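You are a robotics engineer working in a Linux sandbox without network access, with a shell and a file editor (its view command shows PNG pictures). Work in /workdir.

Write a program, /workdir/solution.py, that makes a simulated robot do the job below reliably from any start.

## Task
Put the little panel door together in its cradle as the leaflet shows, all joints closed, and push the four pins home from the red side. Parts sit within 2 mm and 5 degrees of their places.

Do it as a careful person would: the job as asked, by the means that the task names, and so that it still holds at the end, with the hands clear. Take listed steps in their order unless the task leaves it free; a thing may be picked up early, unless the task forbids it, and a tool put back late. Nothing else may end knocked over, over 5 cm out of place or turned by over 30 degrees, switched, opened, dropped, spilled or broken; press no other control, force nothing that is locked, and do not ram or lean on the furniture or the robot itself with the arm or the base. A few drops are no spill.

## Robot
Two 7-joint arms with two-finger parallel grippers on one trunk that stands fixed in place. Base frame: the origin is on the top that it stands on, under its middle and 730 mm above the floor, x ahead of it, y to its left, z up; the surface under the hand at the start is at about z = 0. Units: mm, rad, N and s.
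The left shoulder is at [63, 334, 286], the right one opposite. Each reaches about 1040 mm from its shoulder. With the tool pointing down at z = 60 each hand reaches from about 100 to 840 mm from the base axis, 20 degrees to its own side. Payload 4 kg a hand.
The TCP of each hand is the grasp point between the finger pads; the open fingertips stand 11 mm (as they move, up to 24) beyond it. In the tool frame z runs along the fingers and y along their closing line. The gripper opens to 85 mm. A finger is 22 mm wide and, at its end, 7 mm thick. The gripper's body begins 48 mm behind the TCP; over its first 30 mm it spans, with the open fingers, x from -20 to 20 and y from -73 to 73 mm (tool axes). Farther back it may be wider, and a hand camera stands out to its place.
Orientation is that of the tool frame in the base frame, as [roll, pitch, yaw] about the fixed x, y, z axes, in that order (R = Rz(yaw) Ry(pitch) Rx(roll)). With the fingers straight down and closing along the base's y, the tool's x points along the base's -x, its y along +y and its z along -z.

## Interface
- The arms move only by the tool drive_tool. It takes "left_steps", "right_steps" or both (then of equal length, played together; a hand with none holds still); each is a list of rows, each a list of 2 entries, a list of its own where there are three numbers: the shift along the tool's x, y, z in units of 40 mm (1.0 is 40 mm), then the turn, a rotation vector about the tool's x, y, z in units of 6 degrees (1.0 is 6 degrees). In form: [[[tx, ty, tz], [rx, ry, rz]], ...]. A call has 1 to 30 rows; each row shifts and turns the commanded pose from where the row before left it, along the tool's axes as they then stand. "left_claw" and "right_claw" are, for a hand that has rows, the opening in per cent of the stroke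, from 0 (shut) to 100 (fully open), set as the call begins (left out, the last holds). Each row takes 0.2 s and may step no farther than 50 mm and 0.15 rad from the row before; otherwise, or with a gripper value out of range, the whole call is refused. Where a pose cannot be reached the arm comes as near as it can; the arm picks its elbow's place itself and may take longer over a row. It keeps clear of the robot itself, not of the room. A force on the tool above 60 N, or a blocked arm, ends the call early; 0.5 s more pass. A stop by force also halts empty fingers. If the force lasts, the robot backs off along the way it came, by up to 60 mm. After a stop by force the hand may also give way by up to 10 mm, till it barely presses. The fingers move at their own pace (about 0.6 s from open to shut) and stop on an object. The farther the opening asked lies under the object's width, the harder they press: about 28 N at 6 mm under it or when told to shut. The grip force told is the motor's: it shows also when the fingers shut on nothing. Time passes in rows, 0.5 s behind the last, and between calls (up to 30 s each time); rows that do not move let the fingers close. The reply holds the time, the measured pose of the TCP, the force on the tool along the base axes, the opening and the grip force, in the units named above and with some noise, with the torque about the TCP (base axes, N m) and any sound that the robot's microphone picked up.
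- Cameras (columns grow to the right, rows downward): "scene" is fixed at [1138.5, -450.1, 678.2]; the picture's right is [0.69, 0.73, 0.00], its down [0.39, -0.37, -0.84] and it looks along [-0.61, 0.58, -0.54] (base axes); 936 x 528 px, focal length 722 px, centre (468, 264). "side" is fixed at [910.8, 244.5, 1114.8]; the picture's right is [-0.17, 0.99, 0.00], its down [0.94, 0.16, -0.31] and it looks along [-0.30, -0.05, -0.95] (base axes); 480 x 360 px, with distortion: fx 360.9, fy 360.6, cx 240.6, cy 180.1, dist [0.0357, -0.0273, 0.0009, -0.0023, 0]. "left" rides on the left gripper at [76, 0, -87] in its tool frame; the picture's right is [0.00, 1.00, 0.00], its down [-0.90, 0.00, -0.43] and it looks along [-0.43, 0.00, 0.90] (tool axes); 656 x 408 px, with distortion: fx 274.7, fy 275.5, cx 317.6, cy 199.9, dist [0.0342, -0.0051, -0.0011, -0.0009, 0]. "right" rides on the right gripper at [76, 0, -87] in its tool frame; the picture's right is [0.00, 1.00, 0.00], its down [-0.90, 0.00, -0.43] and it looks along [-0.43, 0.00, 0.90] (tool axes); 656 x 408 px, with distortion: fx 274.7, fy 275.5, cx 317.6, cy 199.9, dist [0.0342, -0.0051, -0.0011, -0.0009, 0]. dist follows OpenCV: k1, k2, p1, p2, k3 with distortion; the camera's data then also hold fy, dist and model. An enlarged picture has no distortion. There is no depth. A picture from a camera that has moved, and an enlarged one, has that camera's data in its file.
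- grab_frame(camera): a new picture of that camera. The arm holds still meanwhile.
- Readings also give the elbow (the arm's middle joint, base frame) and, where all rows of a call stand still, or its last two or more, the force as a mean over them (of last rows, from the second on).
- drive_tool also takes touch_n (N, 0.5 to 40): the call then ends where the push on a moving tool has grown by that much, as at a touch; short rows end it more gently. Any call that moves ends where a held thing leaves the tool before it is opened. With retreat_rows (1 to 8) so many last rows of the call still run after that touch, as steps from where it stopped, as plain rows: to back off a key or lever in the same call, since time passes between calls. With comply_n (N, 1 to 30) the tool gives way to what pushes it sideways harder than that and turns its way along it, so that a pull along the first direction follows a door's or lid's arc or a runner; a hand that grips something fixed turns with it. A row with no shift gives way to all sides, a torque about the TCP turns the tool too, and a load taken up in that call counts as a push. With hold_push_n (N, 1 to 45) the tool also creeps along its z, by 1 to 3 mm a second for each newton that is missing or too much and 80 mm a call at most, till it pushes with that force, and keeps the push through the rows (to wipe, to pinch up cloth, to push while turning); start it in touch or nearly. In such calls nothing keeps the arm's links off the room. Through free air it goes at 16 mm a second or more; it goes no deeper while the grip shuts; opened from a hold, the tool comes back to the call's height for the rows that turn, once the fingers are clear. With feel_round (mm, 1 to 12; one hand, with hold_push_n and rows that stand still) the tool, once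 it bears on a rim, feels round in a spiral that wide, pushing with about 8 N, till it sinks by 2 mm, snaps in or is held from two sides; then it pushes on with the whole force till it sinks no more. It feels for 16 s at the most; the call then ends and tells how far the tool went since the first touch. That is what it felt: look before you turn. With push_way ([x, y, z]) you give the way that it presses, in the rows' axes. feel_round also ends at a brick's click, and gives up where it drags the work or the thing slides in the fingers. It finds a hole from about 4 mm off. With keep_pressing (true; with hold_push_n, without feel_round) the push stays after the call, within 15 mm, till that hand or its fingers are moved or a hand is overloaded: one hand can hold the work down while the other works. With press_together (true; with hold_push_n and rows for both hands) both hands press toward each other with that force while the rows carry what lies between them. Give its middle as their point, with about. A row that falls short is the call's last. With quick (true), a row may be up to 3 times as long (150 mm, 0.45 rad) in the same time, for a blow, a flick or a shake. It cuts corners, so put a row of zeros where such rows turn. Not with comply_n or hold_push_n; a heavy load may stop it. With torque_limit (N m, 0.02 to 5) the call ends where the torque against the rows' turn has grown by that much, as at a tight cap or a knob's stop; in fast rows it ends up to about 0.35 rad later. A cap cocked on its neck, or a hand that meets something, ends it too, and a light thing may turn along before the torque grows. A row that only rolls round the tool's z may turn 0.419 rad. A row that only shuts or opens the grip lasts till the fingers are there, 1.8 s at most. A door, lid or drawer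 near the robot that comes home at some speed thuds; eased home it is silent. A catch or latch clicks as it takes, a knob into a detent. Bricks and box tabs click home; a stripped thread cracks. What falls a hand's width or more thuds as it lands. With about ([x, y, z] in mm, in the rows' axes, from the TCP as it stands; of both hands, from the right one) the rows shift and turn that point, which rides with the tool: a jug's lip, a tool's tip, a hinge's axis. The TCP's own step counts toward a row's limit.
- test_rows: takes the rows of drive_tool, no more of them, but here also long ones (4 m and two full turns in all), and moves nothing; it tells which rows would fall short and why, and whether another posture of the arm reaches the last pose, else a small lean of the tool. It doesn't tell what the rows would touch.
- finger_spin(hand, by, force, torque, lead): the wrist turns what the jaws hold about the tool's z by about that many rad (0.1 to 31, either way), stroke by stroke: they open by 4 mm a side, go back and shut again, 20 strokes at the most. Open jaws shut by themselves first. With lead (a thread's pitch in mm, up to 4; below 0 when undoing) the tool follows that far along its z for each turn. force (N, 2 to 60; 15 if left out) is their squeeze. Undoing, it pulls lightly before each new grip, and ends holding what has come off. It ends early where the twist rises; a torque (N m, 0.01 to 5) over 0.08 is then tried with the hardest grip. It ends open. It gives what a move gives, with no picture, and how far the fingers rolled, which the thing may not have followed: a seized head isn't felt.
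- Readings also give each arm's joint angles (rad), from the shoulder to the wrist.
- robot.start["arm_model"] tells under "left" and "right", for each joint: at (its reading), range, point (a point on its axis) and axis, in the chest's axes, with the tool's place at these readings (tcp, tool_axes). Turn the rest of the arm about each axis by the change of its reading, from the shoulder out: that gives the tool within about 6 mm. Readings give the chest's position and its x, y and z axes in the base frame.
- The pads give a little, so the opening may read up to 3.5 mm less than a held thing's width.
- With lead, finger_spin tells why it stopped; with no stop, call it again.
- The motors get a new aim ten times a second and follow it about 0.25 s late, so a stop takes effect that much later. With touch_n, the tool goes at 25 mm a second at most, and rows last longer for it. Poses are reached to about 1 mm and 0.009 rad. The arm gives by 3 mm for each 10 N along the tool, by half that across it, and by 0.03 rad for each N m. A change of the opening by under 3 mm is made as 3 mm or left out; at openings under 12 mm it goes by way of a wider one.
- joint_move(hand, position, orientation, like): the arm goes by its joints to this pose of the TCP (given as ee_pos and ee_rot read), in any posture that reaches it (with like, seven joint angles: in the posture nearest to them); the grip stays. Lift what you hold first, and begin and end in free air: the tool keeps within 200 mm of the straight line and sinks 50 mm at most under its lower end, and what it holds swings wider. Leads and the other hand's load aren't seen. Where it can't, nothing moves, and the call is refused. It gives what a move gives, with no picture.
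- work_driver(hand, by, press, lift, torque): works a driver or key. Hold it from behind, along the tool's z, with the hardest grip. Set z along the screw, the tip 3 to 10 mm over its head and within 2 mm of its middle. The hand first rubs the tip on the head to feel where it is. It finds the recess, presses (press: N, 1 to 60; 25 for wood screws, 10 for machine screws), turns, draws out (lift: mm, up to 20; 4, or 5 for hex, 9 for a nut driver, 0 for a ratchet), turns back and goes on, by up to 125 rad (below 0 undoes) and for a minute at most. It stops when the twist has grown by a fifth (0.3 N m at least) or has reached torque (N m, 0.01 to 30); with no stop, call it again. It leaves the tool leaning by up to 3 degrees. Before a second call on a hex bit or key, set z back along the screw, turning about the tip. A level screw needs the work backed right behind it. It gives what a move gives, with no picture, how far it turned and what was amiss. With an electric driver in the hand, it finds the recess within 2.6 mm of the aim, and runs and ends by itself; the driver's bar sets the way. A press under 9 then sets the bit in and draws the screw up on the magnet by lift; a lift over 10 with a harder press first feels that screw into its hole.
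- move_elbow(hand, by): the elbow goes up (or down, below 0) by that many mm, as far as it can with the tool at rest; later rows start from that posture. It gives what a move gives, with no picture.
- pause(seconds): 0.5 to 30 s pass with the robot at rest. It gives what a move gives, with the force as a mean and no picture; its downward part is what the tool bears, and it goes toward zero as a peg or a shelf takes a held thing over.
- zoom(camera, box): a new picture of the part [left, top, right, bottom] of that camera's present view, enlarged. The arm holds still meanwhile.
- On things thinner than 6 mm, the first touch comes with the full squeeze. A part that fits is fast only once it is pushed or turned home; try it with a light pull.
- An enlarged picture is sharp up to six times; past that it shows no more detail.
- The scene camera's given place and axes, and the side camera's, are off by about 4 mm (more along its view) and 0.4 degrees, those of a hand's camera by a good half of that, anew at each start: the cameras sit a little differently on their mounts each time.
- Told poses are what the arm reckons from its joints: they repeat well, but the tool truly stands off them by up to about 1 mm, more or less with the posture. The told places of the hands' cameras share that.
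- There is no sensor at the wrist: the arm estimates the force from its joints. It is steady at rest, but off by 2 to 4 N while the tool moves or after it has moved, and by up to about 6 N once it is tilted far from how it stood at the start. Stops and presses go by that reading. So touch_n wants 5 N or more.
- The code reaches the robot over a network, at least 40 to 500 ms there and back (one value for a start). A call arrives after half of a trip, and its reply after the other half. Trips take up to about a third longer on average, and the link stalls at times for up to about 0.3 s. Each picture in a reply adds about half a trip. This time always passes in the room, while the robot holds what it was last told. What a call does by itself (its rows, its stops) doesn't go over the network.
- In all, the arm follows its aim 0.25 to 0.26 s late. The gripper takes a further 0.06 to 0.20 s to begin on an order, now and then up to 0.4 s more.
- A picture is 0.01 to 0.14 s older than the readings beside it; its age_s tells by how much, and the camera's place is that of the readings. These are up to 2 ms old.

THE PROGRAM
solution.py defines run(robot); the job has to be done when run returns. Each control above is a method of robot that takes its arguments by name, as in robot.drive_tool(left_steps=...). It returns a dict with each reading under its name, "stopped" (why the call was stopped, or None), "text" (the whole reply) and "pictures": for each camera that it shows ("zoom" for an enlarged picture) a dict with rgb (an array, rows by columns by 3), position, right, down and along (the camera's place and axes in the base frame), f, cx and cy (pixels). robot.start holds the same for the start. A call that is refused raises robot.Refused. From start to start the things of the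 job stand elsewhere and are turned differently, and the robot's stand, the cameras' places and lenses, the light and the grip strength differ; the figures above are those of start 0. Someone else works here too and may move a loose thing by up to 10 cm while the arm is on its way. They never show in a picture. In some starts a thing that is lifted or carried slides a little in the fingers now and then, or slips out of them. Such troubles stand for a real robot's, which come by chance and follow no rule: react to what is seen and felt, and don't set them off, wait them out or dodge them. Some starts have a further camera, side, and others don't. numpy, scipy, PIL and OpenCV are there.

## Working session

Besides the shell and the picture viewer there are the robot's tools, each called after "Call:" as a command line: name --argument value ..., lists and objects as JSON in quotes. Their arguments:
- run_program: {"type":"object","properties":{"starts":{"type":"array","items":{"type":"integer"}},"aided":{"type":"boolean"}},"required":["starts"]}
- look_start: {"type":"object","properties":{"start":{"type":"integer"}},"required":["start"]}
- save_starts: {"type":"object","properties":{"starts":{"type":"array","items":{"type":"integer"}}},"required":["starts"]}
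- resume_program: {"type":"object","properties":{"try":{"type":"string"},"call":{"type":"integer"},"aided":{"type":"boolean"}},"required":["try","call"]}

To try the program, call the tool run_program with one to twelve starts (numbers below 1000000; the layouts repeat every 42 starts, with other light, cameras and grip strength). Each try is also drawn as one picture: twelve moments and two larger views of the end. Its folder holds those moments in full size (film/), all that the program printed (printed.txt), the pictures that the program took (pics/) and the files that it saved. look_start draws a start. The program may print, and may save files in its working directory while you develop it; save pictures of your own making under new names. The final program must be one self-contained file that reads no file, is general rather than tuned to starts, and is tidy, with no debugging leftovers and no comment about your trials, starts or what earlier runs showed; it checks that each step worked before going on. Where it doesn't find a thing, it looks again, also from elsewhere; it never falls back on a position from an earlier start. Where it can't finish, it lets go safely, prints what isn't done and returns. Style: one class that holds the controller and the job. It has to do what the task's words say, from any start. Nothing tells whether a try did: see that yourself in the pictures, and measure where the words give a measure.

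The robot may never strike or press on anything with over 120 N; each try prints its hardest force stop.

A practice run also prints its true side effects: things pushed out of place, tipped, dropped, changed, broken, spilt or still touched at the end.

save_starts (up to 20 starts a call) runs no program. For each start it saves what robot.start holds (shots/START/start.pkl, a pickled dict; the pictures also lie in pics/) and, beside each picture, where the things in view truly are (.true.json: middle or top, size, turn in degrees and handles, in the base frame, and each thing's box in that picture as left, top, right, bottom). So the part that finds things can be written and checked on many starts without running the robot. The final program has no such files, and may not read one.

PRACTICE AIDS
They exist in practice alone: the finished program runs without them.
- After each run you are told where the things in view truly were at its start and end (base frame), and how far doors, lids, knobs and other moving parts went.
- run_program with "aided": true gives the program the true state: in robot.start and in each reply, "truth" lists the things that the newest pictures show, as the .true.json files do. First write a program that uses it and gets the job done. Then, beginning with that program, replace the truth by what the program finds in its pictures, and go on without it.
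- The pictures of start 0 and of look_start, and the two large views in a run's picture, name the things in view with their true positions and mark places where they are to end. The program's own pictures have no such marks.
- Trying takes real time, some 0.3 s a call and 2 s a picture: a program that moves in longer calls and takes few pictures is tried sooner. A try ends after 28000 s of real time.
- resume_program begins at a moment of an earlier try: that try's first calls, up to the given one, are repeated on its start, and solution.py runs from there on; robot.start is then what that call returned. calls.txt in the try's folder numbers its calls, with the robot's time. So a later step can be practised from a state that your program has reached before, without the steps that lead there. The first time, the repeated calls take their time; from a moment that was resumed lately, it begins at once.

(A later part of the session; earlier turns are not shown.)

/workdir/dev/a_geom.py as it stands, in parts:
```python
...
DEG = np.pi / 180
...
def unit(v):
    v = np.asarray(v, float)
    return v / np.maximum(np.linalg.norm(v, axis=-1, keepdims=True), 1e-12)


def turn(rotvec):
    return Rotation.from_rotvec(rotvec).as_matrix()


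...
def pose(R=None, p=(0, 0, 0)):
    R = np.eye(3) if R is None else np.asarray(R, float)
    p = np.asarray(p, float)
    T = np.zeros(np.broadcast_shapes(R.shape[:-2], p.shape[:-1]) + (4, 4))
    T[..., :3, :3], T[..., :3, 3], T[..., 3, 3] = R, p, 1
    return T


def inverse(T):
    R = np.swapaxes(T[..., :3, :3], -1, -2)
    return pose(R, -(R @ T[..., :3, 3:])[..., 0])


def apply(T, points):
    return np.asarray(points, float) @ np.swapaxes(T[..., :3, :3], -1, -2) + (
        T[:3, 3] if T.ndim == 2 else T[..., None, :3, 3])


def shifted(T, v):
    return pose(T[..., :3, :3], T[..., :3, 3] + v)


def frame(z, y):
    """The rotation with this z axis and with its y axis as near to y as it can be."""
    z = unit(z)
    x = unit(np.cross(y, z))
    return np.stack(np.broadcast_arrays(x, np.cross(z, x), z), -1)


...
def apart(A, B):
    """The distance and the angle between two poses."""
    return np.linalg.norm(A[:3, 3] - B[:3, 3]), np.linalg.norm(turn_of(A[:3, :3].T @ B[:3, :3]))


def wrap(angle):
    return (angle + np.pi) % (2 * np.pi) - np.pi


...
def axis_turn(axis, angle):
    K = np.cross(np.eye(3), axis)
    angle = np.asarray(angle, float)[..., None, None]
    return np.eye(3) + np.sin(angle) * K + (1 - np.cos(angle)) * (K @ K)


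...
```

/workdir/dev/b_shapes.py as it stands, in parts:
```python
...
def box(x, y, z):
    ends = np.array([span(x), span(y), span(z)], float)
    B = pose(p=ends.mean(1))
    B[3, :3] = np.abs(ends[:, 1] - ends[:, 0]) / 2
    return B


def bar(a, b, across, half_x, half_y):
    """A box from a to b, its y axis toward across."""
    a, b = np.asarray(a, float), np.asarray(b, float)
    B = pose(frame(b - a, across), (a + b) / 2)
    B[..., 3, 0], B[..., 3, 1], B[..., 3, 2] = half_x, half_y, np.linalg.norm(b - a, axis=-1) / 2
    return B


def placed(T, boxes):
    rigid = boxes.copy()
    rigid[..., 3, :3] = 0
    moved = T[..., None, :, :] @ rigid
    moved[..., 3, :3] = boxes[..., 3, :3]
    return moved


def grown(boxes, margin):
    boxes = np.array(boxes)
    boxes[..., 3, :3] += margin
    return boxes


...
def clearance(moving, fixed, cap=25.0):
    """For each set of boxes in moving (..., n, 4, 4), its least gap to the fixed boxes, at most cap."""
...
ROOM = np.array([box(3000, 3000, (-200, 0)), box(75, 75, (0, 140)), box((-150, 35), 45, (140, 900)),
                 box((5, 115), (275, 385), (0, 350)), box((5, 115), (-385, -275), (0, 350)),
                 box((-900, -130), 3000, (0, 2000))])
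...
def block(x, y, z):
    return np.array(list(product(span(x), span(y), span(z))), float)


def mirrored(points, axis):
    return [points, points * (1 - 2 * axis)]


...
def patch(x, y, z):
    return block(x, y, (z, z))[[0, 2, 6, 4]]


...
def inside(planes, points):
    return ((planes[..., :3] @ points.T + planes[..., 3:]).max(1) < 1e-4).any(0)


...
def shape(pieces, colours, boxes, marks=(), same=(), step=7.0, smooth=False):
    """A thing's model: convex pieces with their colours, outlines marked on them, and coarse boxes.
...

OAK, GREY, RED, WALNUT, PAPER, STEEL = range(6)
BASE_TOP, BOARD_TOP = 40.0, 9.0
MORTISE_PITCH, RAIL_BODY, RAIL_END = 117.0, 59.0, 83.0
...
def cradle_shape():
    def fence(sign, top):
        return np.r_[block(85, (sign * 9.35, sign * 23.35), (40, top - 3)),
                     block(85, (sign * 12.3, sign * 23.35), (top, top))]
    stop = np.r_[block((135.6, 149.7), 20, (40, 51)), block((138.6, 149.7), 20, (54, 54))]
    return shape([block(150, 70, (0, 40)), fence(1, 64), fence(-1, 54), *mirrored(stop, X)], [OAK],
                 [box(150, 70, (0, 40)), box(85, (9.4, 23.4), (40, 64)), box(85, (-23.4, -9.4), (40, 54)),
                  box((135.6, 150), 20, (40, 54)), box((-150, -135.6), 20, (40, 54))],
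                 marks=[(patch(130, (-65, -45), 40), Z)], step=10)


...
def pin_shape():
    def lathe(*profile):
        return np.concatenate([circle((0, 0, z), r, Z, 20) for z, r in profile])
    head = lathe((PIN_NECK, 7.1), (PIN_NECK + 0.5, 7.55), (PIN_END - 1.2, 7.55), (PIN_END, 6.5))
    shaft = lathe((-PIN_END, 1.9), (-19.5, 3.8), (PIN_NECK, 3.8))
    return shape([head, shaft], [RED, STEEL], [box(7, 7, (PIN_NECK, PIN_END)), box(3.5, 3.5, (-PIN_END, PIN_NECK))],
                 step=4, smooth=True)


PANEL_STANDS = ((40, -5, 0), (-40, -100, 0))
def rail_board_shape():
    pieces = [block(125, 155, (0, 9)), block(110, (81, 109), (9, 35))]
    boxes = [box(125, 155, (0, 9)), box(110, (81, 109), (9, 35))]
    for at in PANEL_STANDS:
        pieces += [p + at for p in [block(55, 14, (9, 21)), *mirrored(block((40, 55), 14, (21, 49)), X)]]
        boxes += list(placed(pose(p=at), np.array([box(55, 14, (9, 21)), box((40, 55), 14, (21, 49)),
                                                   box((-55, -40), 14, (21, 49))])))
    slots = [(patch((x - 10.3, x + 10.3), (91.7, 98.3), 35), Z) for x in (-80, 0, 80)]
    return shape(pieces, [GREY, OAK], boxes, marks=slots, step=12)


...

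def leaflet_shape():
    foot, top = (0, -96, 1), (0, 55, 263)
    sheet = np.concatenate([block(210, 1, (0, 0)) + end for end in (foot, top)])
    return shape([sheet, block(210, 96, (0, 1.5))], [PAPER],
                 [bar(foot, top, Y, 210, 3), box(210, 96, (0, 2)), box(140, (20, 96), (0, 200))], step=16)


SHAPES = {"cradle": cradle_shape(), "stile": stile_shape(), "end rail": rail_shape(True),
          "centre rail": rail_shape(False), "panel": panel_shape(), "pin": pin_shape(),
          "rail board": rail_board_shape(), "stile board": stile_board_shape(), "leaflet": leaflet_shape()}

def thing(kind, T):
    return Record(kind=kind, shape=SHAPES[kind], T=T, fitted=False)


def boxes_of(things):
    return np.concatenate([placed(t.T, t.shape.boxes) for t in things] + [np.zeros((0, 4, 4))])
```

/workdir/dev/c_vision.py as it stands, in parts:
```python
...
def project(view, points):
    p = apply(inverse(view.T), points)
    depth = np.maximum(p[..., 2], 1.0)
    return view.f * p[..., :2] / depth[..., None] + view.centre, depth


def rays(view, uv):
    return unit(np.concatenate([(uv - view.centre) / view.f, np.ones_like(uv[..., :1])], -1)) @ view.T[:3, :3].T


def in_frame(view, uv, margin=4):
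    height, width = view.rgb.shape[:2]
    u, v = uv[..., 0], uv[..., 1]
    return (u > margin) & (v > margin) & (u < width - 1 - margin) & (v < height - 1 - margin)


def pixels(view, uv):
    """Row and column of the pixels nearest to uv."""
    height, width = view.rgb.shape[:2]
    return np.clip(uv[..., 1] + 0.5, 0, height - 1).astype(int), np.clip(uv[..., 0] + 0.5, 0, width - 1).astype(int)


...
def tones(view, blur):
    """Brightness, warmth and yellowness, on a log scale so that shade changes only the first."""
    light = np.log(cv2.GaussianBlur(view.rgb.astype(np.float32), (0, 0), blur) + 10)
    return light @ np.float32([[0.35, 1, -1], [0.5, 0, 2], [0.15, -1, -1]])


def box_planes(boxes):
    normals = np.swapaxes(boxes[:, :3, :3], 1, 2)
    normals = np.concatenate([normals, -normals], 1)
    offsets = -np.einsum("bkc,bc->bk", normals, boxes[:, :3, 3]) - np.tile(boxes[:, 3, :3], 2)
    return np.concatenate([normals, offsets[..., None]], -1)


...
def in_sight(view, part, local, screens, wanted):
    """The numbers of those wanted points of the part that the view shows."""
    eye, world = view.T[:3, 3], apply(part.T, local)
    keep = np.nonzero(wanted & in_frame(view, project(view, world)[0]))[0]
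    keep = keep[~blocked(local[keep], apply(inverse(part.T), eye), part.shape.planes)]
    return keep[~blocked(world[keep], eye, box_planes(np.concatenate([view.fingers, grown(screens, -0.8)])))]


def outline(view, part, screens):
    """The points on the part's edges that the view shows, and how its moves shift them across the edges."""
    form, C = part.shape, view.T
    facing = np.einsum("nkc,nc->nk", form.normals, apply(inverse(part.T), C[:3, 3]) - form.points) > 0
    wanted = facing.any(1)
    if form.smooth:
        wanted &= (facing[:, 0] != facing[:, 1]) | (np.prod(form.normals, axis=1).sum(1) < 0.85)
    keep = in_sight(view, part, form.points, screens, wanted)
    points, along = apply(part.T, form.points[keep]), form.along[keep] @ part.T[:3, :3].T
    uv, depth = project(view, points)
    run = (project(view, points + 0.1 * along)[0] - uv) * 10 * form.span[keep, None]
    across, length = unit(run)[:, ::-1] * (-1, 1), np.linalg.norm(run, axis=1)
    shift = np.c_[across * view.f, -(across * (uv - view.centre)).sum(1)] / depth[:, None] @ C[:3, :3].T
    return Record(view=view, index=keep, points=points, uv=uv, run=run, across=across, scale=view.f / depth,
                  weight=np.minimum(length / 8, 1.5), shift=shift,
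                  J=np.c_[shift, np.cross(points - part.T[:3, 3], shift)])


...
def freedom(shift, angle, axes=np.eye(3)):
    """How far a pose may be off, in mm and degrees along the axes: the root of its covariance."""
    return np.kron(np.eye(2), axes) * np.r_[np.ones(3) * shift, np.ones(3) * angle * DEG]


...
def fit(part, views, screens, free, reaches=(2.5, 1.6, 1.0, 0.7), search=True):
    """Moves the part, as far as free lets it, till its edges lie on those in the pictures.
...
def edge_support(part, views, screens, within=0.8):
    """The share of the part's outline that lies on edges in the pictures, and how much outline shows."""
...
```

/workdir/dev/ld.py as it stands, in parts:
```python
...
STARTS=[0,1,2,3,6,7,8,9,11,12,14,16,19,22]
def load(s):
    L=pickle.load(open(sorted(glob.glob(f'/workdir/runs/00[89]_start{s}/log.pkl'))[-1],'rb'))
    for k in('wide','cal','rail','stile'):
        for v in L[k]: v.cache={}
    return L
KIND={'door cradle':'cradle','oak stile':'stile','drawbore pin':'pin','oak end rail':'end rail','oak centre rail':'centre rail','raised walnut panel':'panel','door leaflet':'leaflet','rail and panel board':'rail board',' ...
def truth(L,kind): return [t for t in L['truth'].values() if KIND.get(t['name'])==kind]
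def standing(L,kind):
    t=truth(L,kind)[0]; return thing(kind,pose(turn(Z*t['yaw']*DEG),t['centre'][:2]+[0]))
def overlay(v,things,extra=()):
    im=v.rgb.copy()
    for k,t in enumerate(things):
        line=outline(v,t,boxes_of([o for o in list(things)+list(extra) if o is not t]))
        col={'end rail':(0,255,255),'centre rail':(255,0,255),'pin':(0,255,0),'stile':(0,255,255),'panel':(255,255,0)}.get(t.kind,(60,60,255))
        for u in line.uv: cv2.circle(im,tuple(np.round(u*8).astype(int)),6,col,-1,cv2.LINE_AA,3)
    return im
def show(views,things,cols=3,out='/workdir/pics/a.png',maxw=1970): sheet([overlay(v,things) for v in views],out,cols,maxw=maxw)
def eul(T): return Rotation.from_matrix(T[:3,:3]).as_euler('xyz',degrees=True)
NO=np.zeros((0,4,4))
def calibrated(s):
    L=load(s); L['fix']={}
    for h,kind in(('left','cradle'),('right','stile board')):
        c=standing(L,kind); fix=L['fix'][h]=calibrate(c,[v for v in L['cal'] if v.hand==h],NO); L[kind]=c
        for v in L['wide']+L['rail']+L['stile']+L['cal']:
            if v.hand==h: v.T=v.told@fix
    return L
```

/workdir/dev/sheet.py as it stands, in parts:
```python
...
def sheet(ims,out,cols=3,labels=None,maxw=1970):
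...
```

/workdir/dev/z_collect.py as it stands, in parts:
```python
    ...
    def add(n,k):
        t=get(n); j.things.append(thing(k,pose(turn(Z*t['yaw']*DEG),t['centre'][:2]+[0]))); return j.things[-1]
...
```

```bash
cd /workdir && cat > dev/d_find.py <<'EOF'


# ---------------------------------------------------------------- finding things

@cached
def colour_maps(view):
    """For each colour, how well each pixel agrees with it, from -1 to 1."""
    light, warm, yellow = np.moveaxis(tones(view, 1.0), -1, 0)
    agree = np.zeros((6,) + light.shape, np.float32)
    agree[OAK] = np.minimum((yellow - 0.13) / 0.06, (warm - 0.3) / 0.1)
    agree[BEECH] = np.minimum((yellow - 0.02) / 0.08, (warm - 0.2) / 0.15)
    agree[GREY] = (0.32 - warm) / 0.1
    agree[RED] = np.minimum((-0.3 - yellow) / 0.1, (warm + yellow + 0.25) / 0.1)
    agree[WALNUT] = np.minimum((0.05 - yellow) / 0.06, (warm - 0.2) / 0.15)
    return np.tanh(agree)


@cached
def edge_maps(view, blur):
    """For each of twelve directions, how much nearer each pixel is to such an edge than those round it."""
    image = tones(view, 0.8) * np.float32([1, 0.7, 0.7])
    gx, gy = cv2.Sobel(image, -1, 1, 0) / 4, cv2.Sobel(image, -1, 0, 1) / 4
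    xx, xy, yy = (gx * gx).sum(-1), (gx * gy).sum(-1), (gy * gy).sum(-1)
    angle, strength = 0.5 * np.arctan2(2 * xy, xx - yy), np.sqrt(np.hypot(2 * xy, xx - yy))
    ridge = cv2.Canny(*(np.int16(1000 * strength * f(angle)) for f in (np.cos, np.sin)), 30, 50, L2gradient=True) > 0
    sure = ridge * strength ** 2 / (strength ** 2 + 0.09 ** 2)
    maps = []
    for k in range(12):
        edges = np.float32(sure * np.exp(-(wrap(2 * angle - k * np.pi / 6) / 0.5) ** 2))
        near = np.minimum(cv2.GaussianBlur(edges, (0, 0), blur) * 2.5 * blur, 1)
        maps.append(np.float16(near - cv2.blur(near, (31, 31))))
    return np.array(maps)


def on_edges(view, uv, run, blur=1.5):
    direction = np.rint(np.arctan2(run[..., 1], run[..., 0]) * 12 / np.pi + 6).astype(int) % 12
    return edge_maps(view, blur)[(direction, *pixels(view, uv))] * in_frame(view, uv)


@cached
def segments(view):
    """The straight edges of a view, as the pixels at their ends, the longest first."""
    image, detector = tones(view, 0.5), cv2.createLineSegmentDetector(quant=1.5)
    found = [detector.detect(np.uint8(np.clip(128 + (image - np.median(image, (0, 1))) @ mix, 0, 255)))[0]
             for mix in ((80, 0, 0), (0, 110, 110))]
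    ends = np.concatenate([np.zeros((0, 1, 4))] + [f for f in found if f is not None]).reshape(-1, 2, 2)
    length = np.linalg.norm(ends[:, 1] - ends[:, 0], axis=1)
    return ends[np.argsort(-length)[:(length > 16).sum()]]


def segments_beside(view, colour, most):
    """The longest straight edges that have this colour on one side."""
    ends = segments(view)
    run = ends[:, 1] - ends[:, 0]
    along = ends[:, :1] + np.linspace(0.1, 0.9, 7)[:, None] * run[:, None]
    side = 3 * unit(run)[:, None, ::-1] * (-1, 1)
    agree = [colour_maps(view)[colour][pixels(view, along + s * side)].mean(1) for s in (-1, 1)]
    return ends[np.maximum(*agree) > -0.05][:most]


def rough_scores(form, poses, views, count=70, blur=1.5):
    """How well the pictures bear out a thing of this shape at each pose, whatever may hide it."""
    rng = np.random.default_rng(0)
    odds = form.span * form.convex
    k = rng.choice(len(odds), min(count, np.count_nonzero(odds)), replace=False, p=odds / odds.sum())
    s = slice(0, count // 2)
    score, poses = np.zeros(len(poses)), poses.astype(np.float32)
    for view, first in product(views, range(0, len(poses), 4000)):
        M = inverse(view.T) @ poses[first:first + 4000]
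        eye = inverse(M)[:, :3, 3]

        def pixel(points):
            p = apply(M, points)
            return view.f * p[..., :2] / np.maximum(p[..., 2:], 1) + view.centre

        def facing(normals, points):
            return eye @ normals.T > (normals * points).sum(1)

        uv, spots = pixel(form.points[k]), pixel(form.spots[s])
        shown = facing(form.normals[k, 0], form.points[k]) | facing(form.normals[k, 1], form.points[k])
        edges = shown * on_edges(view, uv, pixel(form.points[k] + form.along[k]) - uv, blur)
        agree = colour_maps(view)[(form.spot_colours[s], *pixels(view, spots))] * in_frame(view, spots)
        score[first:first + 4000] += edges.mean(1) + 0.4 * (agree * facing(form.spot_normals[s], form.spots[s])).mean(1)
    return score / len(views)


def colour_support(part, views, screens):
    """How well the part's faces have their colours in the pictures, from -1 to 1."""
    form, agree = part.shape, [np.zeros(1)]
    for view in views:
        toward = unit(apply(inverse(part.T), view.T[:3, 3]) - form.spots)
        keep = in_sight(view, part, form.spots, screens, (toward * form.spot_normals).sum(1) > 0.25)
        uv = project(view, apply(part.T, form.spots[keep]))[0]
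        agree.append(colour_maps(view)[(form.spot_colours[keep], *pixels(view, uv))])
    return np.concatenate(agree).mean()


def distinct(form, poses, scores, most, gap):
    """The best poses that lie at least gap mm from each better one."""
    poses = poses[np.argsort(-scores)[:3000]]
    tips = form.boxes[:, :3, 3].mean(0) + np.diag(np.abs(form.corners).max(0))
    marks = np.stack([apply(poses @ same, tips) for same in form.same], 1)
    left, chosen = np.arange(len(poses)), []
    while len(left) and len(chosen) < most:
        chosen.append(left[0])
        left = left[np.linalg.norm(marks[left] - marks[left[0], 0], axis=-1).max(-1).min(-1) > gap]
    return poses[chosen]


STANDING = (3, 3, 0.4), (0.1, 0.1, 1.2)
LANDMARK_EDGES = {"cradle": (RED, [((0, -45, 40), X, 130), ((0, -65, 40), X, 130)]),
                  "leaflet": (None, [((0, -96, 1), X, 210), ((0, 55, 263), X, 210)])}
LANDMARK_EDGES["rail board"] = LANDMARK_EDGES["stile board"] = (
    GREY, [((s * 125, 0, 9), Y, 155) for s in (-1, 1)] + [((0, s * 155, 9), X, 125) for s in (-1, 1)])


def find_standing(kind, views, known):
    """A thing that stands on the table: its best pose with one of its level edges on an edge in a picture."""
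    colour, edges = LANDMARK_EDGES[kind]
    poses = [np.zeros((0, 4, 4))]
    for view, (middle, way, half) in product(views, edges):
        look = rays(view, segments(view)[:150] if colour is None else segments_beside(view, colour, 60))
        ends = view.T[:3, 3] + look * (middle[2] - view.T[2, 3]) / np.minimum(look[..., 2:], -1e-3)
        for a, b in ends:
            slack = half - np.linalg.norm(b - a) / 2
            if -10 < slack < 0.7 * half and np.linalg.norm(a) < 1300:
                yaw = np.arctan2(*(b - a)[1::-1]) - np.arctan2(way[1], way[0]) + np.array([[0], [np.pi]])
                R, shift = axis_turn(Z, yaw), np.arange(-slack - 10, slack + 11, 8)[:, None]
                poses.append(pose(R, (a + b) / 2 + shift * unit(b - a) - R @ middle).reshape(-1, 4, 4))
    poses, form, screens = np.concatenate(poses), SHAPES[kind], boxes_of(known)
    best = Record(score=-np.inf)
    for T in distinct(form, poses, rough_scores(form, poses, views, 90, 2.5), 10, 25):
        found = thing(kind, T)
        fit(found, views, screens, freedom((8, 8, 0.4), (0.1, 0.1, 2)), (4, 3, 2))
        share, amount = edge_support(found, views, screens, 2.5)
        found.share, found.amount, found.colour = share, amount, colour_support(found, views, screens)
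        found.score = (share - 0.4 + 0.3 * found.colour) * np.sqrt(amount)
        if found.score > best.score and clearance(boxes_of([found]), screens) > -25:
            best = found
    return best


def lines_in_space(views, centre, radius, screens, most):
    """Straight edges of oak things round centre, matched between views, as the points at their ends."""
    looks = [rays(view, segments_beside(view, OAK, 140)) for view in views]
    lines = [np.zeros((0, 2, 3))]
    for (one, a), (other, b) in combinations(zip(views, looks), 2):
        eye, base = one.T[:3, 3], other.T[:3, 3] - one.T[:3, 3]
        normals, own = unit(np.cross(b[:, 0], b[:, 1])), unit(np.cross(a[:, 0], a[:, 1]))
        i, j = np.nonzero(np.abs(own @ normals.T) < np.cos(7 * DEG))
        rate = np.einsum("nkc,nc->nk", a[i], normals[j])
        ends = eye + a[i] * ((normals[j] @ base)[:, None] / np.where(np.abs(rate) < 1e-6, 1e-6, rate))[..., None]
        run = b[j, 1] - b[j, 0]
        at = np.einsum("nkc,nc->nk", unit(ends - eye - base) - b[j, :1], run) / (run ** 2).sum(1)[:, None]
        overlap = np.minimum(at.max(1), 1) - np.maximum(at.min(1), 0)
        length = np.linalg.norm(ends[:, 1] - ends[:, 0], axis=1)
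        lines.append(ends[(overlap > 0.6 * np.minimum(np.ptp(at, axis=1), 1)) & (length > 28) & (length < 285)
                          & (ends[..., 2].min(1) > -4) & (ends[..., 2].max(1) < 260)
                          & (np.linalg.norm(ends.mean(1) - centre, axis=1) < radius)])
    lines = np.concatenate(lines)
    points = lines[:, :1] + np.linspace(0.05, 0.95, 9)[:, None] * (lines[:, 1:] - lines[:, :1])
    taken = inside(box_planes(grown(screens, 2.0)), points.reshape(-1, 3)).reshape(-1, 9).mean(1)
    lines, points = lines[taken < 0.6], points[taken < 0.6]
    length, score = np.linalg.norm(lines[:, 1] - lines[:, 0], axis=1), np.zeros(len(lines))
    for view in views:
        uv = project(view, points)[0]
        score += np.maximum(on_edges(view, uv, uv[:, -1:] - uv[:, :1], 1.0).mean(1), 0) ** 2
    left, chosen = np.argsort(-score * np.minimum(length, 110) ** 0.3), []
    while len(left) and len(chosen) < most:
        a, b = lines[left[0]]
        chosen.append(left[0])
        left = left[np.linalg.norm(np.cross(lines[left] - a, unit(b - a)), axis=-1).max(1) > 3.5]
    return lines[chosen]


def poses_on_lines(kind, lines, views):
    """Poses of a rail or stile that put one of its long edges on one of the lines."""
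    form, half = SHAPES[kind], 135 if kind == "stile" else RAIL_BODY
    lying = pose(frame(X, Y)) if kind == "stile" else pose()
    slack = half - np.linalg.norm(lines[:, 1] - lines[:, 0], axis=1) / 2
    lines, slack = lines[slack > -8], np.maximum(slack[slack > -8], 0) + 3
    way = unit(lines[:, 1] - lines[:, 0])
    rolls = pose(axis_turn(Z, np.arange(24) * 15 * DEG))
    corners = np.concatenate([rolls @ pose(p=(18, side, 0)) @ inverse(lying) for side in (-9, 9)])
    poses = pose(frame(way, Z + 1e-3 * X), lines.mean(1))[:, None] @ corners
    score = rough_scores(form, poses.reshape(-1, 4, 4), views, 40).reshape(len(lines), -1)
    poses = np.take_along_axis(poses, np.argsort(-score)[:, :4, None, None], 1)
    poses = np.concatenate([np.zeros((0, 4, 4, 4))] + [shifted(T, np.arange(-s, s, 4)[:, None, None] * w)
                                                      for T, s, w in zip(poses, slack, way)]).reshape(-1, 4, 4)
    return poses[apply(poses, form.corners)[..., 2].min(1) > -7]


def variants(part):
    """What the part might also be, as far as its outer size tells."""
    if part.kind == "stile":
        return [thing("stile", part.T @ pose(turn(angle * X))) for angle in (0, np.pi)]
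    if part.kind.endswith("rail"):
        return [thing("centre rail", part.T)] + [thing("end rail", part.T @ pose(turn(a * Z))) for a in (0, np.pi)]
    return [thing(part.kind, part.T)]


def judge(part, views, screens):
    """Scores a part that has been fitted."""
    part.share, part.amount = edge_support(part, views, screens, 1.2)
    part.colour = colour_support(part, views, screens)
    part.score = (part.share - 0.35 + 0.3 * min(part.colour - 0.6, 0.1)) * np.sqrt(part.amount / len(views))
    return part.score


def find_bars(kind, count, views, known, centre, radius):
    """Up to count rails or stiles, lying any way, that are not among the known things."""
    found, form = [], SHAPES[kind]
    for _ in range(count + 1):
        screens = np.concatenate([ROOM[:1], boxes_of(known + found)])
        poses = poses_on_lines(kind, lines_in_space(views, centre, radius, screens[1:], 70), views)
        poses = poses[clearance(placed(poses, form.boxes), screens, 1) > -7]
        tried = [thing(kind, T) for T in distinct(form, poses, rough_scores(form, poses, views), 16, 12)]
        for part in tried:
            fit(part, views, screens, freedom(2.5, 5 * np.clip(40 / np.abs(form.corners).max(0)[[1, 0, 0]], 0.2, 1), part.T[:3, :3]), (2, 1.3))
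            judge(part, views, screens)
        before = len(found)
        for part in sorted(tried, key=lambda part: -part.score):
            if VERBOSE: print('   ', part.T[:3, 3], '%.2f %.0f %.2f %.2f' % (part.share, part.amount, part.colour, part.score))
            if (len(found) < count and part.share > (0.5 if len(found) == before else 0.65) and part.colour > 0.2
                    and clearance(boxes_of([part]), np.concatenate([ROOM[:1], boxes_of(known + found)])) > -3.5):
                found.append(part)
        if len(found) in (before, count):
            break
    return found
EOF
python3 - <<'EOF'
s=open('/workdir/dev/b_shapes.py').read()
s=s.replace("OAK, GREY, RED, WALNUT, PAPER, STEEL = range(6)","OAK, BEECH, GREY, RED, WALNUT, PLAIN = range(6)").replace("[RED, STEEL]","[RED, PLAIN]").replace("[PAPER]","[PLAIN]").replace("[GREY, OAK]","[GREY, BEECH]").replace("*mirrored(stop, X)], [OAK]","*mirrored(stop, X)], [BEECH]")
open('/workdir/dev/b_shapes.py','w').write(s)
EOF
cat > dev/v4.py <<'EOF'
exec(open('/workdir/dev/ld.py').read())
for s in map(int,sys.argv[1:]) if sys.argv[1:] else STARTS:
    L=load(s); known=[]; out=[]; t0=time.time()
    for kind in('cradle','rail board','stile board','leaflet'):
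        f=find_standing(kind,[v for v in L['wide'] if v.hand=='left' or kind=='stile board'],known)
        if not hasattr(f,'T'): out+=[kind,'NONE']; continue
        d,a=apart(f.T,standing(L,kind).T); known.append(f)
        out+=['| %s%s %.0f %.1f sh %.2f am %.0f c %.2f s %.1f'%('BAD ' if d>12 or a>.05 else '',kind[:5],d,a/DEG,f.share,f.amount,f.colour,f.score)]
    print(s,*out,'%.1fs'%(time.time()-t0))
EOF
python3 dev/v4.py
```

```text
0 | cradl 7 0.5 sh 0.78 am 719 c 0.45 s 13.8 | rail  7 0.4 sh 0.68 am 611 c 0.27 s 9.0 | BAD stile 1 179.9 sh 0.55 am 786 c 0.47 s 8.3 | BAD leafl 655 176.4 sh 0.55 am 161 c 0.00 s 1.9 6.3s
1 | cradl 2 0.4 sh 0.83 am 794 c 0.58 s 16.9 | rail  2 0.4 sh 0.73 am 728 c 0.48 s 12.8 | stile 1 0.3 sh 0.78 am 594 c 0.35 s 11.7 | BAD leafl 721 89.2 sh 0.76 am 191 c 0.00 s 5.0 5.5s
2 | cradl 3 0.3 sh 0.81 am 411 c 0.59 s 11.8 | rail  3 0.2 sh 0.69 am 699 c 0.29 s 10.1 | BAD stile 608 172.1 sh 0.47 am 583 c 0.06 s 2.1 | BAD leafl 664 87.6 sh 0.76 am 179 c 0.00 s 4.8 5.3s
3 | cradl 5 0.1 sh 0.75 am 839 c 0.58 s 15.2 | rail  4 0.3 sh 0.67 am 760 c 0.52 s 11.8 | stile 1 0.5 sh 0.69 am 523 c 0.24 s 8.2 | BAD leafl 715 90.8 sh 0.72 am 177 c 0.00 s 4.3 5.2s
6 | cradl 4 0.6 sh 0.82 am 706 c 0.39 s 14.2 | rail  4 0.3 sh 0.71 am 615 c -0.02 s 7.5 | stile 3 0.2 sh 0.79 am 678 c 0.11 s 11.0 | leafl 4 0.2 sh 0.82 am 147 c 0.00 s 5.1 5.1s
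7 | cradl 4 0.3 sh 0.77 am 861 c 0.52 s 15.4 | rail  3 0.4 sh 0.69 am 756 c 0.55 s 12.5 | stile 3 0.1 sh 0.68 am 564 c 0.36 s 9.2 | BAD leafl 711 93.2 sh 0.74 am 188 c 0.00 s 4.6 5.7s
8 | cradl 1 0.3 sh 0.79 am 750 c 0.54 s 15.3 | rail  2 0.6 sh 0.65 am 621 c 0.18 s 7.7 | stile 1 0.1 sh 0.80 am 257 c 0.40 s 8.3 | leafl 1 0.3 sh 0.84 am 167 c 0.00 s 5.6 5.5s
9 | cradl 3 0.0 sh 0.82 am 803 c 0.53 s 16.3 | rail  3 0.6 sh 0.72 am 655 c 0.33 s 10.8 | stile 2 0.2 sh 0.79 am 675 c 0.26 s 12.0 | BAD leafl 587 179.9 sh 0.58 am 216 c 0.00 s 2.7 5.6s
11 | cradl 4 0.7 sh 0.80 am 808 c 0.57 s 16.1 | rail  5 0.2 sh 0.70 am 658 c 0.55 s 12.0 | stile 3 0.4 sh 0.70 am 668 c 0.27 s 10.0 | BAD leafl 595 180.0 sh 0.59 am 208 c 0.00 s 2.7 5.5s
12 | cradl 4 0.2 sh 0.78 am 574 c 0.55 s 13.0 | rail  2 0.2 sh 0.67 am 678 c 0.10 s 8.0 | BAD stile 1387 95.1 sh 0.34 am 74 c 0.65 s 1.2 | leafl 2 0.2 sh 0.93 am 151 c 0.00 s 6.5 5.7s
14 | cradl 3 0.0 sh 0.77 am 802 c 0.58 s 15.3 | rail  5 0.6 sh 0.58 am 596 c 0.68 s 9.3 | stile 1 0.2 sh 0.73 am 704 c 0.51 s 12.9 | leafl 2 0.1 sh 0.76 am 159 c 0.00 s 4.5 6.3s
16 | cradl 3 0.1 sh 0.83 am 752 c 0.41 s 15.3 | rail  3 0.5 sh 0.74 am 666 c 0.19 s 10.1 | stile 3 0.2 sh 0.82 am 641 c -0.01 s 10.6 | leafl 3 0.1 sh 0.89 am 153 c 0.00 s 6.1 5.8s
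19 | cradl 5 0.2 sh 0.84 am 795 c 0.57 s 17.2 | rail  4 0.3 sh 0.69 am 658 c 0.39 s 10.4 | stile 4 0.5 sh 0.71 am 677 c 0.32 s 10.6 | leafl 4 0.2 sh 0.84 am 148 c 0.00 s 5.4 6.0s
22 | cradl 3 0.1 sh 0.78 am 738 c 0.68 s 15.9 | rail  2 0.1 sh 0.70 am 631 c 0.35 s 10.2 | BAD stile 582 4.1 sh 0.52 am 498 c 0.02 s 2.8 | BAD leafl 705 91.1 sh 0.71 am 200 c 0.00 s 4.3 6.2s
```

```bash
cd /workdir && cat > dev/v5.py <<'EOF'
exec(open('/workdir/dev/ld.py').read())
ims=[]
for s in (8,19):
    L=calibrated(s); c=standing(L,'leaflet'); fit(c,L['wide'][:3],NO,freedom(*STANDING))
    foot,top=np.array((0,-96,1)),np.array((0,55,263)); n=np.linalg.norm(top-foot)
    u,w=np.meshgrid(np.arange(-220,220,.7),np.arange(n+10,-10,-.7))
    P=apply(c.T,(foot+u[...,None]*X+w[...,None]*unit(top-foot)).reshape(-1,3))
    v=L['wide'][2]; uv=project(v,P)[0].reshape(*u.shape,2).astype(np.float32)
    im=cv2.remap(v.rgb,uv,None,cv2.INTER_CUBIC)
    for k in range(0,320,20): cv2.putText(im,str(k),(0,int((n+10-k)/.7)),0,.3,(0,255,255)); cv2.line(im,(20,int((n+10-k)/.7)),(30,int((n+10-k)/.7)),(0,255,255))
    for k in range(-200,220,50): cv2.putText(im,'|%d'%k,(int((k+220)/.7),455),0,.3,(0,255,255))
    ims.append(im)
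    g=im.mean(2); print(n,[round(n+10-.7*i) for i in range(3,len(g)-3) if (r:=np.median(g[i-3:i+4,60:570],axis=1))[3]==r.min() and r[[0,-1]].min()-r[3]>6],[round(-220+.7*i) for i in range(3,g.shape[1]-3) if (r:=np.median(g[300:430,i-3:i+4],axis=0))[3]==r.min() and r[[0,-1]].min()-r[3]>6])
L=load(0); c=standing(L,'stile board'); ims+=[overlay(L['wide'][3],[c])]
sheet(ims,'/workdir/pics/a.png',3)
EOF
python3 dev/v5.py
```

```text
302.39874338363245 [139, 6] [-177, -130, -121, -101, -84, -18, 0, 103, 204]
302.39874338363245 [139, 6, 5, -5] [-213, -202, -184, -120, -100, -88, -84, -23, 2, 84, 104, 199, 206, 210, 217]
```

View /workdir/pics/a.png

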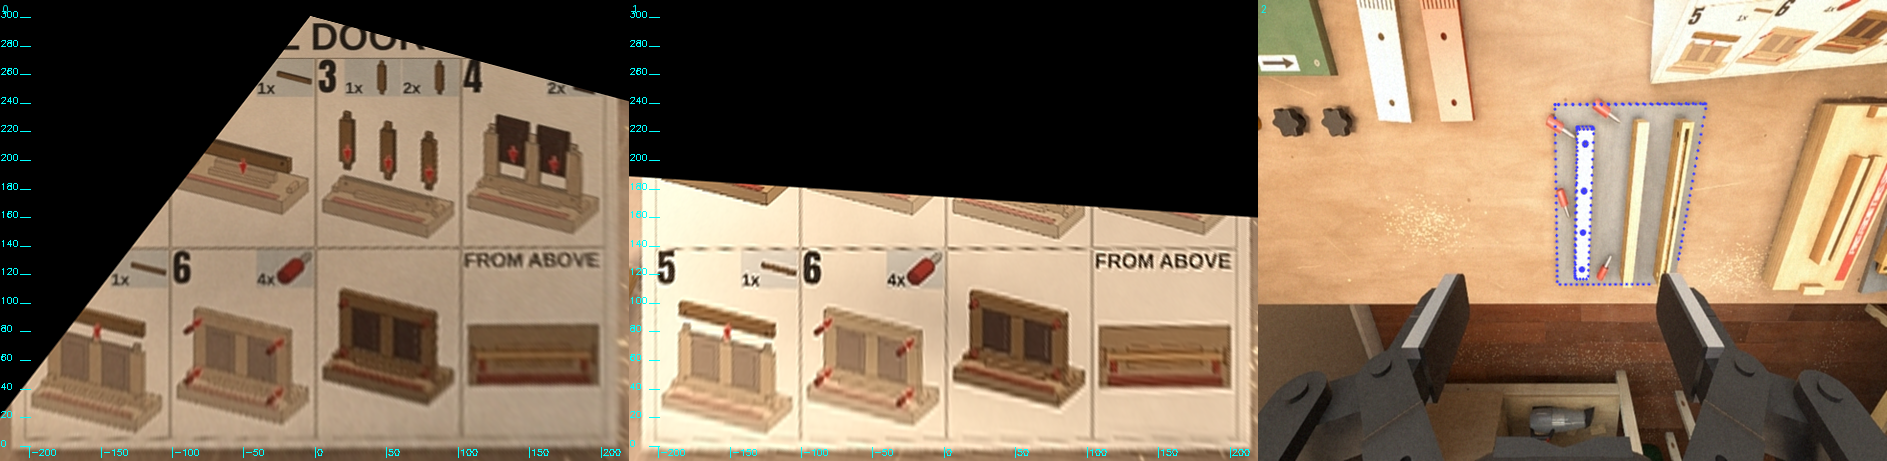

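```bash
cd /workdir && python3 - <<'EOF'
s=open('/workdir/dev/b_shapes.py').read()
s=s.replace("OAK, BEECH, GREY, RED, WALNUT, PLAIN = range(6)","OAK, BEECH, GREY, RED, WALNUT, PAPER, PLAIN = range(7)")
a=s.index('def leaflet_shape'); b=s.index('SHAPES = ')
s=s[:a]+'''def leaflet_shape():
    foot, top = np.array((0, -96, 1)), np.array((0, 55, 263))
    sheet = pose(frame(np.cross(X, top - foot), top - foot), foot)
    cells = [(apply(sheet, patch((x, x + 102), (y, y + 133), 0.5)), sheet[:3, 2])
             for x, y in ((-204, 6), (0, 6), (-102, 139), (102, 139), (102, 6))]
    return shape([apply(sheet, block(210, (0, 302), 0.5))], [PAPER],
                 [bar(foot, top, Y, 210, 3), box(210, 96, (0, 2)), box(140, (20, 96), (0, 200))], marks=cells, step=16)


'''+s[b:]
open('/workdir/dev/b_shapes.py','w').write(s)
s=open('/workdir/dev/d_find.py').read()
s=s.replace('''    agree = np.zeros((6,) + light.shape, np.float32)
''','''    agree, table = np.zeros((7,) + light.shape, np.float32), np.percentile(warm, 60)
''').replace("agree[GREY] = (0.32 - warm) / 0.1","""agree[GREY] = (table - 0.2 - warm) / 0.1
    agree[PAPER] = np.minimum((table - 0.08 - warm) / 0.1, (light - np.median(light) + 0.3) / 0.2)""")
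s=s.replace('"leaflet": (None,','"leaflet": (PAPER,').replace("segments(view)[:150] if colour is None else segments_beside(view, colour, 60)","segments_beside(view, colour, 60)")
s=s.replace('''    for T in distinct(form, poses, rough_scores(form, poses, views, 90, 2.5), 10, 25):
''','''    poses = distinct(form, poses, rough_scores(form, poses, views, 90, 2.5), 10, 25)
    for T in [*poses, *poses[:3] @ pose(turn(np.pi * Z))]:
''')
s=s.replace("clearance(boxes_of([found]), screens) > -25","clearance(boxes_of([found]), screens) > -6")
open('/workdir/dev/d_find.py','w').write(s)
EOF
python3 dev/v4.py
cat > dev/v6.py <<'EOF'
exec(open('/workdir/dev/ld.py').read())
VERBOSE=len(sys.argv)==3
def base(L):
    known=[L['cradle'],L['stile board'],standing(L,'leaflet'),standing(L,'rail board')]
    fit(known[3],L['rail'],NO,freedom(*STANDING)); fit(known[2],L['wide'][:3],NO,freedom(*STANDING))
    for at in PANEL_STANDS:
        p=thing('panel',known[3].T@pose(p=np.add(at,(0,0,78.5)))); fit(p,L['rail'],boxes_of(known),freedom((1,1,1),(2,1,1),p.T[:3,:3])); known.append(p)
    return known
for s in map(int,sys.argv[2:]) if sys.argv[2:] else STARTS:
    L=calibrated(s); known=base(L); out=[]; t0=time.time()
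    if sys.argv[1]=='rail': vs=L['rail']; f=find_bars('end rail',3,vs,known,known[3].T[:3,3],400); tr=truth(L,'end rail')+truth(L,'centre rail')
    else: vs=L['stile']; f=find_bars('stile',2,vs,known,known[1].T[:3,3],400); tr=truth(L,'stile')
    for p in f:
        t=min(tr,key=lambda t:np.linalg.norm(p.T[:3,3]-t['centre'])); d=np.linalg.norm(p.T[:3,3]-t['centre'])
        vv=variants(p); sc=boxes_of(known+[o for o in f if o is not p])
        for v in vv: fit(v,vs,sc,freedom(1,1),(1.3,1)); judge(v,vs,sc)
        b=max(vv,key=lambda v:v.share); p.kind,p.shape,p.T=b.kind,b.shape,b.T
        out+=['| %s%s%.0f sh %.2f am %.0f c %.2f'%('BAD ' if d>5 else '','KIND ' if KIND[t['name']]!=b.kind else '',d,p.share,p.amount,p.colour),np.array([v.share for v in vv])]
    print(s,len(f),*out,'%.1fs'%(time.time()-t0))
    if VERBOSE: show(vs,known+f)
EOF
python3 dev/v6.py rail > /tmp/r.txt 2>&1 & python3 dev/v6.py stile; wait; cat /tmp/r.txt
```

```text
0 | cradl 7 0.5 sh 0.78 am 719 c 0.45 s 13.8 | rail  7 0.4 sh 0.68 am 611 c 0.30 s 9.2 | BAD stile 1 179.9 sh 0.55 am 787 c 0.50 s 8.6 | leafl 7 0.2 sh 0.60 am 380 c 0.54 s 7.1 7.8s
1 | cradl 2 0.4 sh 0.83 am 794 c 0.58 s 16.9 | rail  2 0.4 sh 0.73 am 728 c 0.44 s 12.5 | stile 1 0.3 sh 0.78 am 594 c 0.31 s 11.4 | leafl 1 0.2 sh 0.71 am 241 c 0.20 s 5.8 7.4s
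2 | cradl 3 0.3 sh 0.81 am 411 c 0.59 s 11.8 | rail  3 0.2 sh 0.70 am 699 c 0.25 s 9.8 stile board NONE | leafl 1 0.8 sh 0.68 am 261 c 0.46 s 6.7 6.7s
3 | cradl 5 0.1 sh 0.75 am 839 c 0.58 s 15.2 | rail  4 0.3 sh 0.67 am 760 c 0.52 s 11.9 | stile 1 0.5 sh 0.69 am 523 c 0.25 s 8.3 | leafl 5 0.5 sh 0.64 am 232 c 0.25 s 4.8 6.3s
6 | cradl 4 0.6 sh 0.82 am 706 c 0.39 s 14.2 | rail  4 0.3 sh 0.71 am 615 c -0.02 s 7.5 | stile 3 0.2 sh 0.79 am 677 c 0.11 s 10.9 | leafl 2 0.8 sh 0.69 am 357 c 0.45 s 8.1 6.5s
7 | cradl 4 0.3 sh 0.77 am 861 c 0.52 s 15.4 | rail  3 0.4 sh 0.69 am 756 c 0.50 s 12.1 | stile 3 0.1 sh 0.68 am 564 c 0.32 s 8.9 | leafl 4 0.5 sh 0.66 am 224 c 0.38 s 5.6 6.5s
8 | cradl 1 0.3 sh 0.79 am 750 c 0.54 s 15.3 | rail  2 0.6 sh 0.65 am 621 c 0.17 s 7.6 | stile 1 0.1 sh 0.80 am 257 c 0.40 s 8.3 | leafl 2 0.5 sh 0.71 am 461 c 0.35 s 8.8 6.5s
9 | cradl 3 0.0 sh 0.82 am 803 c 0.53 s 16.3 | rail  3 0.6 sh 0.72 am 655 c 0.32 s 10.7 | stile 2 0.2 sh 0.79 am 675 c 0.21 s 11.7 | leafl 5 0.1 sh 0.67 am 445 c 0.44 s 8.4 6.8s
11 | cradl 4 0.7 sh 0.80 am 808 c 0.57 s 16.1 | rail  5 0.2 sh 0.70 am 658 c 0.54 s 12.0 | stile 3 0.4 sh 0.70 am 668 c 0.26 s 9.9 | leafl 5 0.5 sh 0.68 am 429 c 0.42 s 8.3 6.7s
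12 | cradl 4 0.2 sh 0.78 am 574 c 0.55 s 13.0 | rail  2 0.2 sh 0.67 am 678 c 0.08 s 7.7 | BAD stile 881 3.8 sh 0.34 am 105 c 0.14 s -0.2 | leafl 2 0.1 sh 0.68 am 399 c 0.55 s 8.9 6.8s
14 | cradl 3 0.0 sh 0.77 am 802 c 0.58 s 15.3 | rail  5 0.6 sh 0.58 am 596 c 0.65 s 9.1 | stile 1 0.2 sh 0.73 am 704 c 0.50 s 12.8 | leafl 2 0.1 sh 0.61 am 384 c 0.44 s 6.8 6.7s
16 | cradl 3 0.1 sh 0.83 am 752 c 0.41 s 15.3 | rail  3 0.5 sh 0.74 am 666 c 0.32 s 11.2 | stile 3 0.2 sh 0.82 am 641 c 0.16 s 11.9 | leafl 3 0.1 sh 0.71 am 380 c 0.38 s 8.2 6.7s
19 | cradl 5 0.2 sh 0.84 am 795 c 0.57 s 17.2 | rail  4 0.3 sh 0.69 am 658 c 0.38 s 10.3 | stile 4 0.5 sh 0.71 am 677 c 0.24 s 9.9 | leafl 5 0.4 sh 0.70 am 373 c 0.41 s 8.2 6.6s
22 | cradl 3 0.1 sh 0.78 am 738 c 0.68 s 15.9 | rail  2 0.1 sh 0.70 am 631 c 0.44 s 10.8 stile board NONE | leafl 2 0.6 sh 0.68 am 309 c 0.45 s 7.2 7.2s
0 1 | 2 sh 0.83 am 947 c 0.43 [0.83 0.84] 9.3s
1 2 | 2 sh 0.81 am 978 c 0.72 [0.81 0.82] | 4 sh 0.65 am 488 c 0.58 [0.81 0.46] 10.8s
2 2 | 0 sh 0.81 am 949 c 0.81 [0.81 0.8 ] | 0 sh 0.84 am 507 c 0.76 [0.84 0.5 ] 5.5s
3 2 | 1 sh 0.84 am 970 c 0.67 [0.84 0.85] | 1 sh 0.87 am 483 c 0.49 [0.87 0.5 ] 7.1s
6 2 | 1 sh 0.78 am 969 c 0.66 [0.78 0.75] | 5 sh 0.53 am 489 c 0.26 [0.53 0.31] 11.7s
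7 2 | 1 sh 0.84 am 959 c 0.74 [0.84 0.87] | 1 sh 0.54 am 951 c 0.66 [0.54 0.87] 10.8s
8 2 | 1 sh 0.83 am 895 c 0.78 [0.83 0.82] | 1 sh 0.85 am 515 c 0.79 [0.86 0.52] 10.5s
9 2 | 1 sh 0.77 am 970 c 0.72 [0.77 0.76] | 1 sh 0.80 am 511 c 0.65 [0.81 0.45] 11.2s
11 2 | 2 sh 0.83 am 954 c 0.84 [0.83 0.83] | 1 sh 0.88 am 488 c 0.75 [0.88 0.53] 5.4s
12 2 | 1 sh 0.80 am 949 c 0.44 [0.79 0.8 ] | 1 sh 0.75 am 509 c 0.43 [0.75 0.42] 7.2s
14 2 | 1 sh 0.87 am 517 c 0.54 [0.87 0.52] | 3 sh 0.78 am 549 c 0.71 [0.82 0.72] 6.2s
16 2 | 2 sh 0.86 am 961 c 0.70 [0.86 0.86] | 1 sh 0.52 am 931 c 0.57 [0.52 0.89] 5.4s
19 2 | 2 sh 0.80 am 879 c 0.53 [0.81 0.8 ] | BAD 9 sh 0.75 am 477 c 0.38 [0.75 0.41] 3.8s
22 2 | 1 sh 0.80 am 969 c 0.47 [0.8  0.79] | 1 sh 0.85 am 517 c 0.39 [0.85 0.51] 3.3s
0 3 | 2 sh 0.81 am 402 c 0.89 [0.77 0.81 0.77] | 2 sh 0.80 am 410 c 0.68 [0.76 0.8  0.76] | 3 sh 0.70 am 451 c 0.79 [0.75 0.71 0.72] 7.0s
1 3 | 3 sh 0.80 am 394 c 0.69 [0.76 0.8  0.76] | 4 sh 0.74 am 447 c 0.74 [0.72 0.74 0.73] | 3 sh 0.76 am 379 c 0.78 [0.82 0.76 0.78] 9.9s
2 3 | 3 sh 0.73 am 399 c 0.81 [0.73 0.73 0.75] | 3 sh 0.71 am 414 c 0.76 [0.69 0.71 0.68] | 2 sh 0.69 am 423 c 0.91 [0.71 0.7  0.66] 4.5s
3 3 | 2 sh 0.80 am 382 c 0.85 [0.75 0.8  0.74] | 1 sh 0.72 am 505 c 0.83 [0.72 0.72 0.78] | 1 sh 0.74 am 420 c 0.91 [0.76 0.74 0.74] 5.5s
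6 3 | 1 sh 0.84 am 445 c 0.56 [0.84 0.85 0.83] | 2 sh 0.81 am 365 c 0.40 [0.8  0.81 0.81] | 1 sh 0.79 am 350 c 0.33 [0.82 0.79 0.79] 7.5s
7 3 | 2 sh 0.78 am 543 c 0.69 [0.81 0.77 0.74] | 2 sh 0.82 am 406 c 0.76 [0.77 0.83 0.77] | KIND 2 sh 0.78 am 462 c 0.58 [0.79 0.78 0.79] 6.3s
8 3 | 1 sh 0.82 am 411 c 0.74 [0.77 0.83 0.76] | 1 sh 0.78 am 455 c 0.66 [0.78 0.79 0.78] | 1 sh 0.75 am 460 c 0.70 [0.8  0.75 0.76] 4.7s
9 2 | 1 sh 0.78 am 389 c 0.70 [0.77 0.78 0.77] | 2 sh 0.78 am 350 c 0.88 [0.71 0.78 0.72] 7.4s
11 3 | 1 sh 0.82 am 368 c 0.80 [0.78 0.83 0.77] | 0 sh 0.80 am 392 c 0.86 [0.77 0.81 0.75] | 1 sh 0.74 am 378 c 0.73 [0.81 0.76 0.79] 6.8s
12 3 | 1 sh 0.81 am 415 c 0.68 [0.81 0.81 0.83] | 2 sh 0.75 am 440 c 0.71 [0.81 0.76 0.76] | 1 sh 0.80 am 352 c 0.66 [0.69 0.8  0.7 ] 5.7s
14 3 | 0 sh 0.81 am 323 c 0.78 [0.8  0.82 0.78] | 2 sh 0.78 am 321 c 0.87 [0.72 0.78 0.73] | 1 sh 0.71 am 448 c 0.61 [0.74 0.71 0.73] 5.3s
16 3 | KIND 0 sh 0.80 am 387 c 0.45 [0.77 0.79 0.73] | 2 sh 0.82 am 430 c 0.26 [0.81 0.83 0.81] | 2 sh 0.82 am 359 c 0.40 [0.82 0.82 0.86] 6.0s
19 3 | 1 sh 0.84 am 421 c 0.78 [0.78 0.85 0.78] | 1 sh 0.86 am 396 c 0.69 [0.78 0.86 0.78] | 0 sh 0.84 am 527 c 0.62 [0.84 0.83 0.82] 7.2s
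22 2 | 3 sh 0.70 am 383 c 0.82 [0.67 0.7  0.65] | 1 sh 0.62 am 345 c 0.71 [0.45 0.63 0.45] 11.2s
```

```bash
cd /workdir && python3 dev/v6.py rail 22 | tail -22 && cp pics/a.png pics/b.png && python3 dev/v6.py stile 0 | tail -18
```

```text
    [760.13 200.25  34.97] 0.31 417 0.64 -0.26
    [643.66 173.77  23.86] 0.35 362 0.41 -0.48
    [642.61 169.54  51.34] 0.31 593 0.39 -0.99
    [717.91 187.88  82.06] 0.29 399 0.20 -1.44
    [638.5  174.39  58.92] 0.28 601 0.24 -1.82
    [764.73 170.01  35.48] 0.45 403 0.67 0.98
    [710.8  219.79  45.32] 0.45 356 0.89 0.97
    [764.97 167.14  32.02] 0.44 341 0.65 0.78
    [764.19 169.86  32.5 ] 0.41 424 0.75 0.78
    [703.46 214.15  47.43] 0.41 396 0.85 0.73
    [763.5  177.98  36.57] 0.41 399 0.71 0.71
    [708.77 222.89  55.37] 0.37 453 0.76 0.46
    [695.24 203.91  51.16] 0.37 386 0.71 0.37
    [692.83 203.09  54.89] 0.34 402 0.67 0.13
    [695.29 207.33  64.16] 0.33 396 0.69 0.04
    [694.06 206.56  64.25] 0.33 471 0.69 0.02
    [760.13 200.25  34.97] 0.31 417 0.64 -0.26
    [741.35 188.63  56.41] 0.25 339 0.57 -0.78
    [740.37 195.42  56.44] 0.25 340 0.58 -0.79
    [683.46 188.97  57.64] 0.28 402 0.45 -0.95
    [717.91 187.88  82.06] 0.29 399 0.20 -1.44
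22 2 | 3 sh 0.70 am 383 c 0.82 [0.67 0.7  0.65] | 1 sh 0.62 am 345 c 0.71 [0.45 0.63 0.45] 6.1s
    [549.23  -2.97  27.26] 0.48 953 -0.00 -0.67
    [549.29  -2.99  27.38] 0.85 514 0.07 3.18
    [541.21  -3.    27.25] 0.78 511 0.04 2.39
    [562.74  -2.93  27.2 ] 0.77 517 0.04 2.34
    [527.89  -3.05  27.31] 0.75 507 -0.06 1.86
    [575.66  -2.9   27.26] 0.71 522 -0.03 1.65
    [513.82  -3.09  27.32] 0.70 501 -0.10 1.28
    [587.37  -2.87  27.27] 0.68 527 -0.07 1.21
    [597.89  -2.82  27.24] 0.65 532 -0.06 0.95
    [502.83  -3.12  27.3 ] 0.67 498 -0.16 0.86
    [493.56  -3.16  27.35] 0.65 498 -0.22 0.45
    [549.23  -2.97  27.26] 0.48 953 -0.00 -0.67
    [543.74 240.74 129.89] 0.20 383 0.18 -2.21
    [550.19  -6.04  28.23] 0.45 824 -0.45 -2.49
    [557.54 218.66 148.15] 0.20 454 0.15 -2.50
    [562.36  -6.07  28.42] 0.43 827 -0.44 -2.67
    [549.04  -6.55  29.19] 0.35 681 -0.45 -3.32
0 1 | 2 sh 0.83 am 947 c 0.43 [0.83 0.84] 5.3s
```

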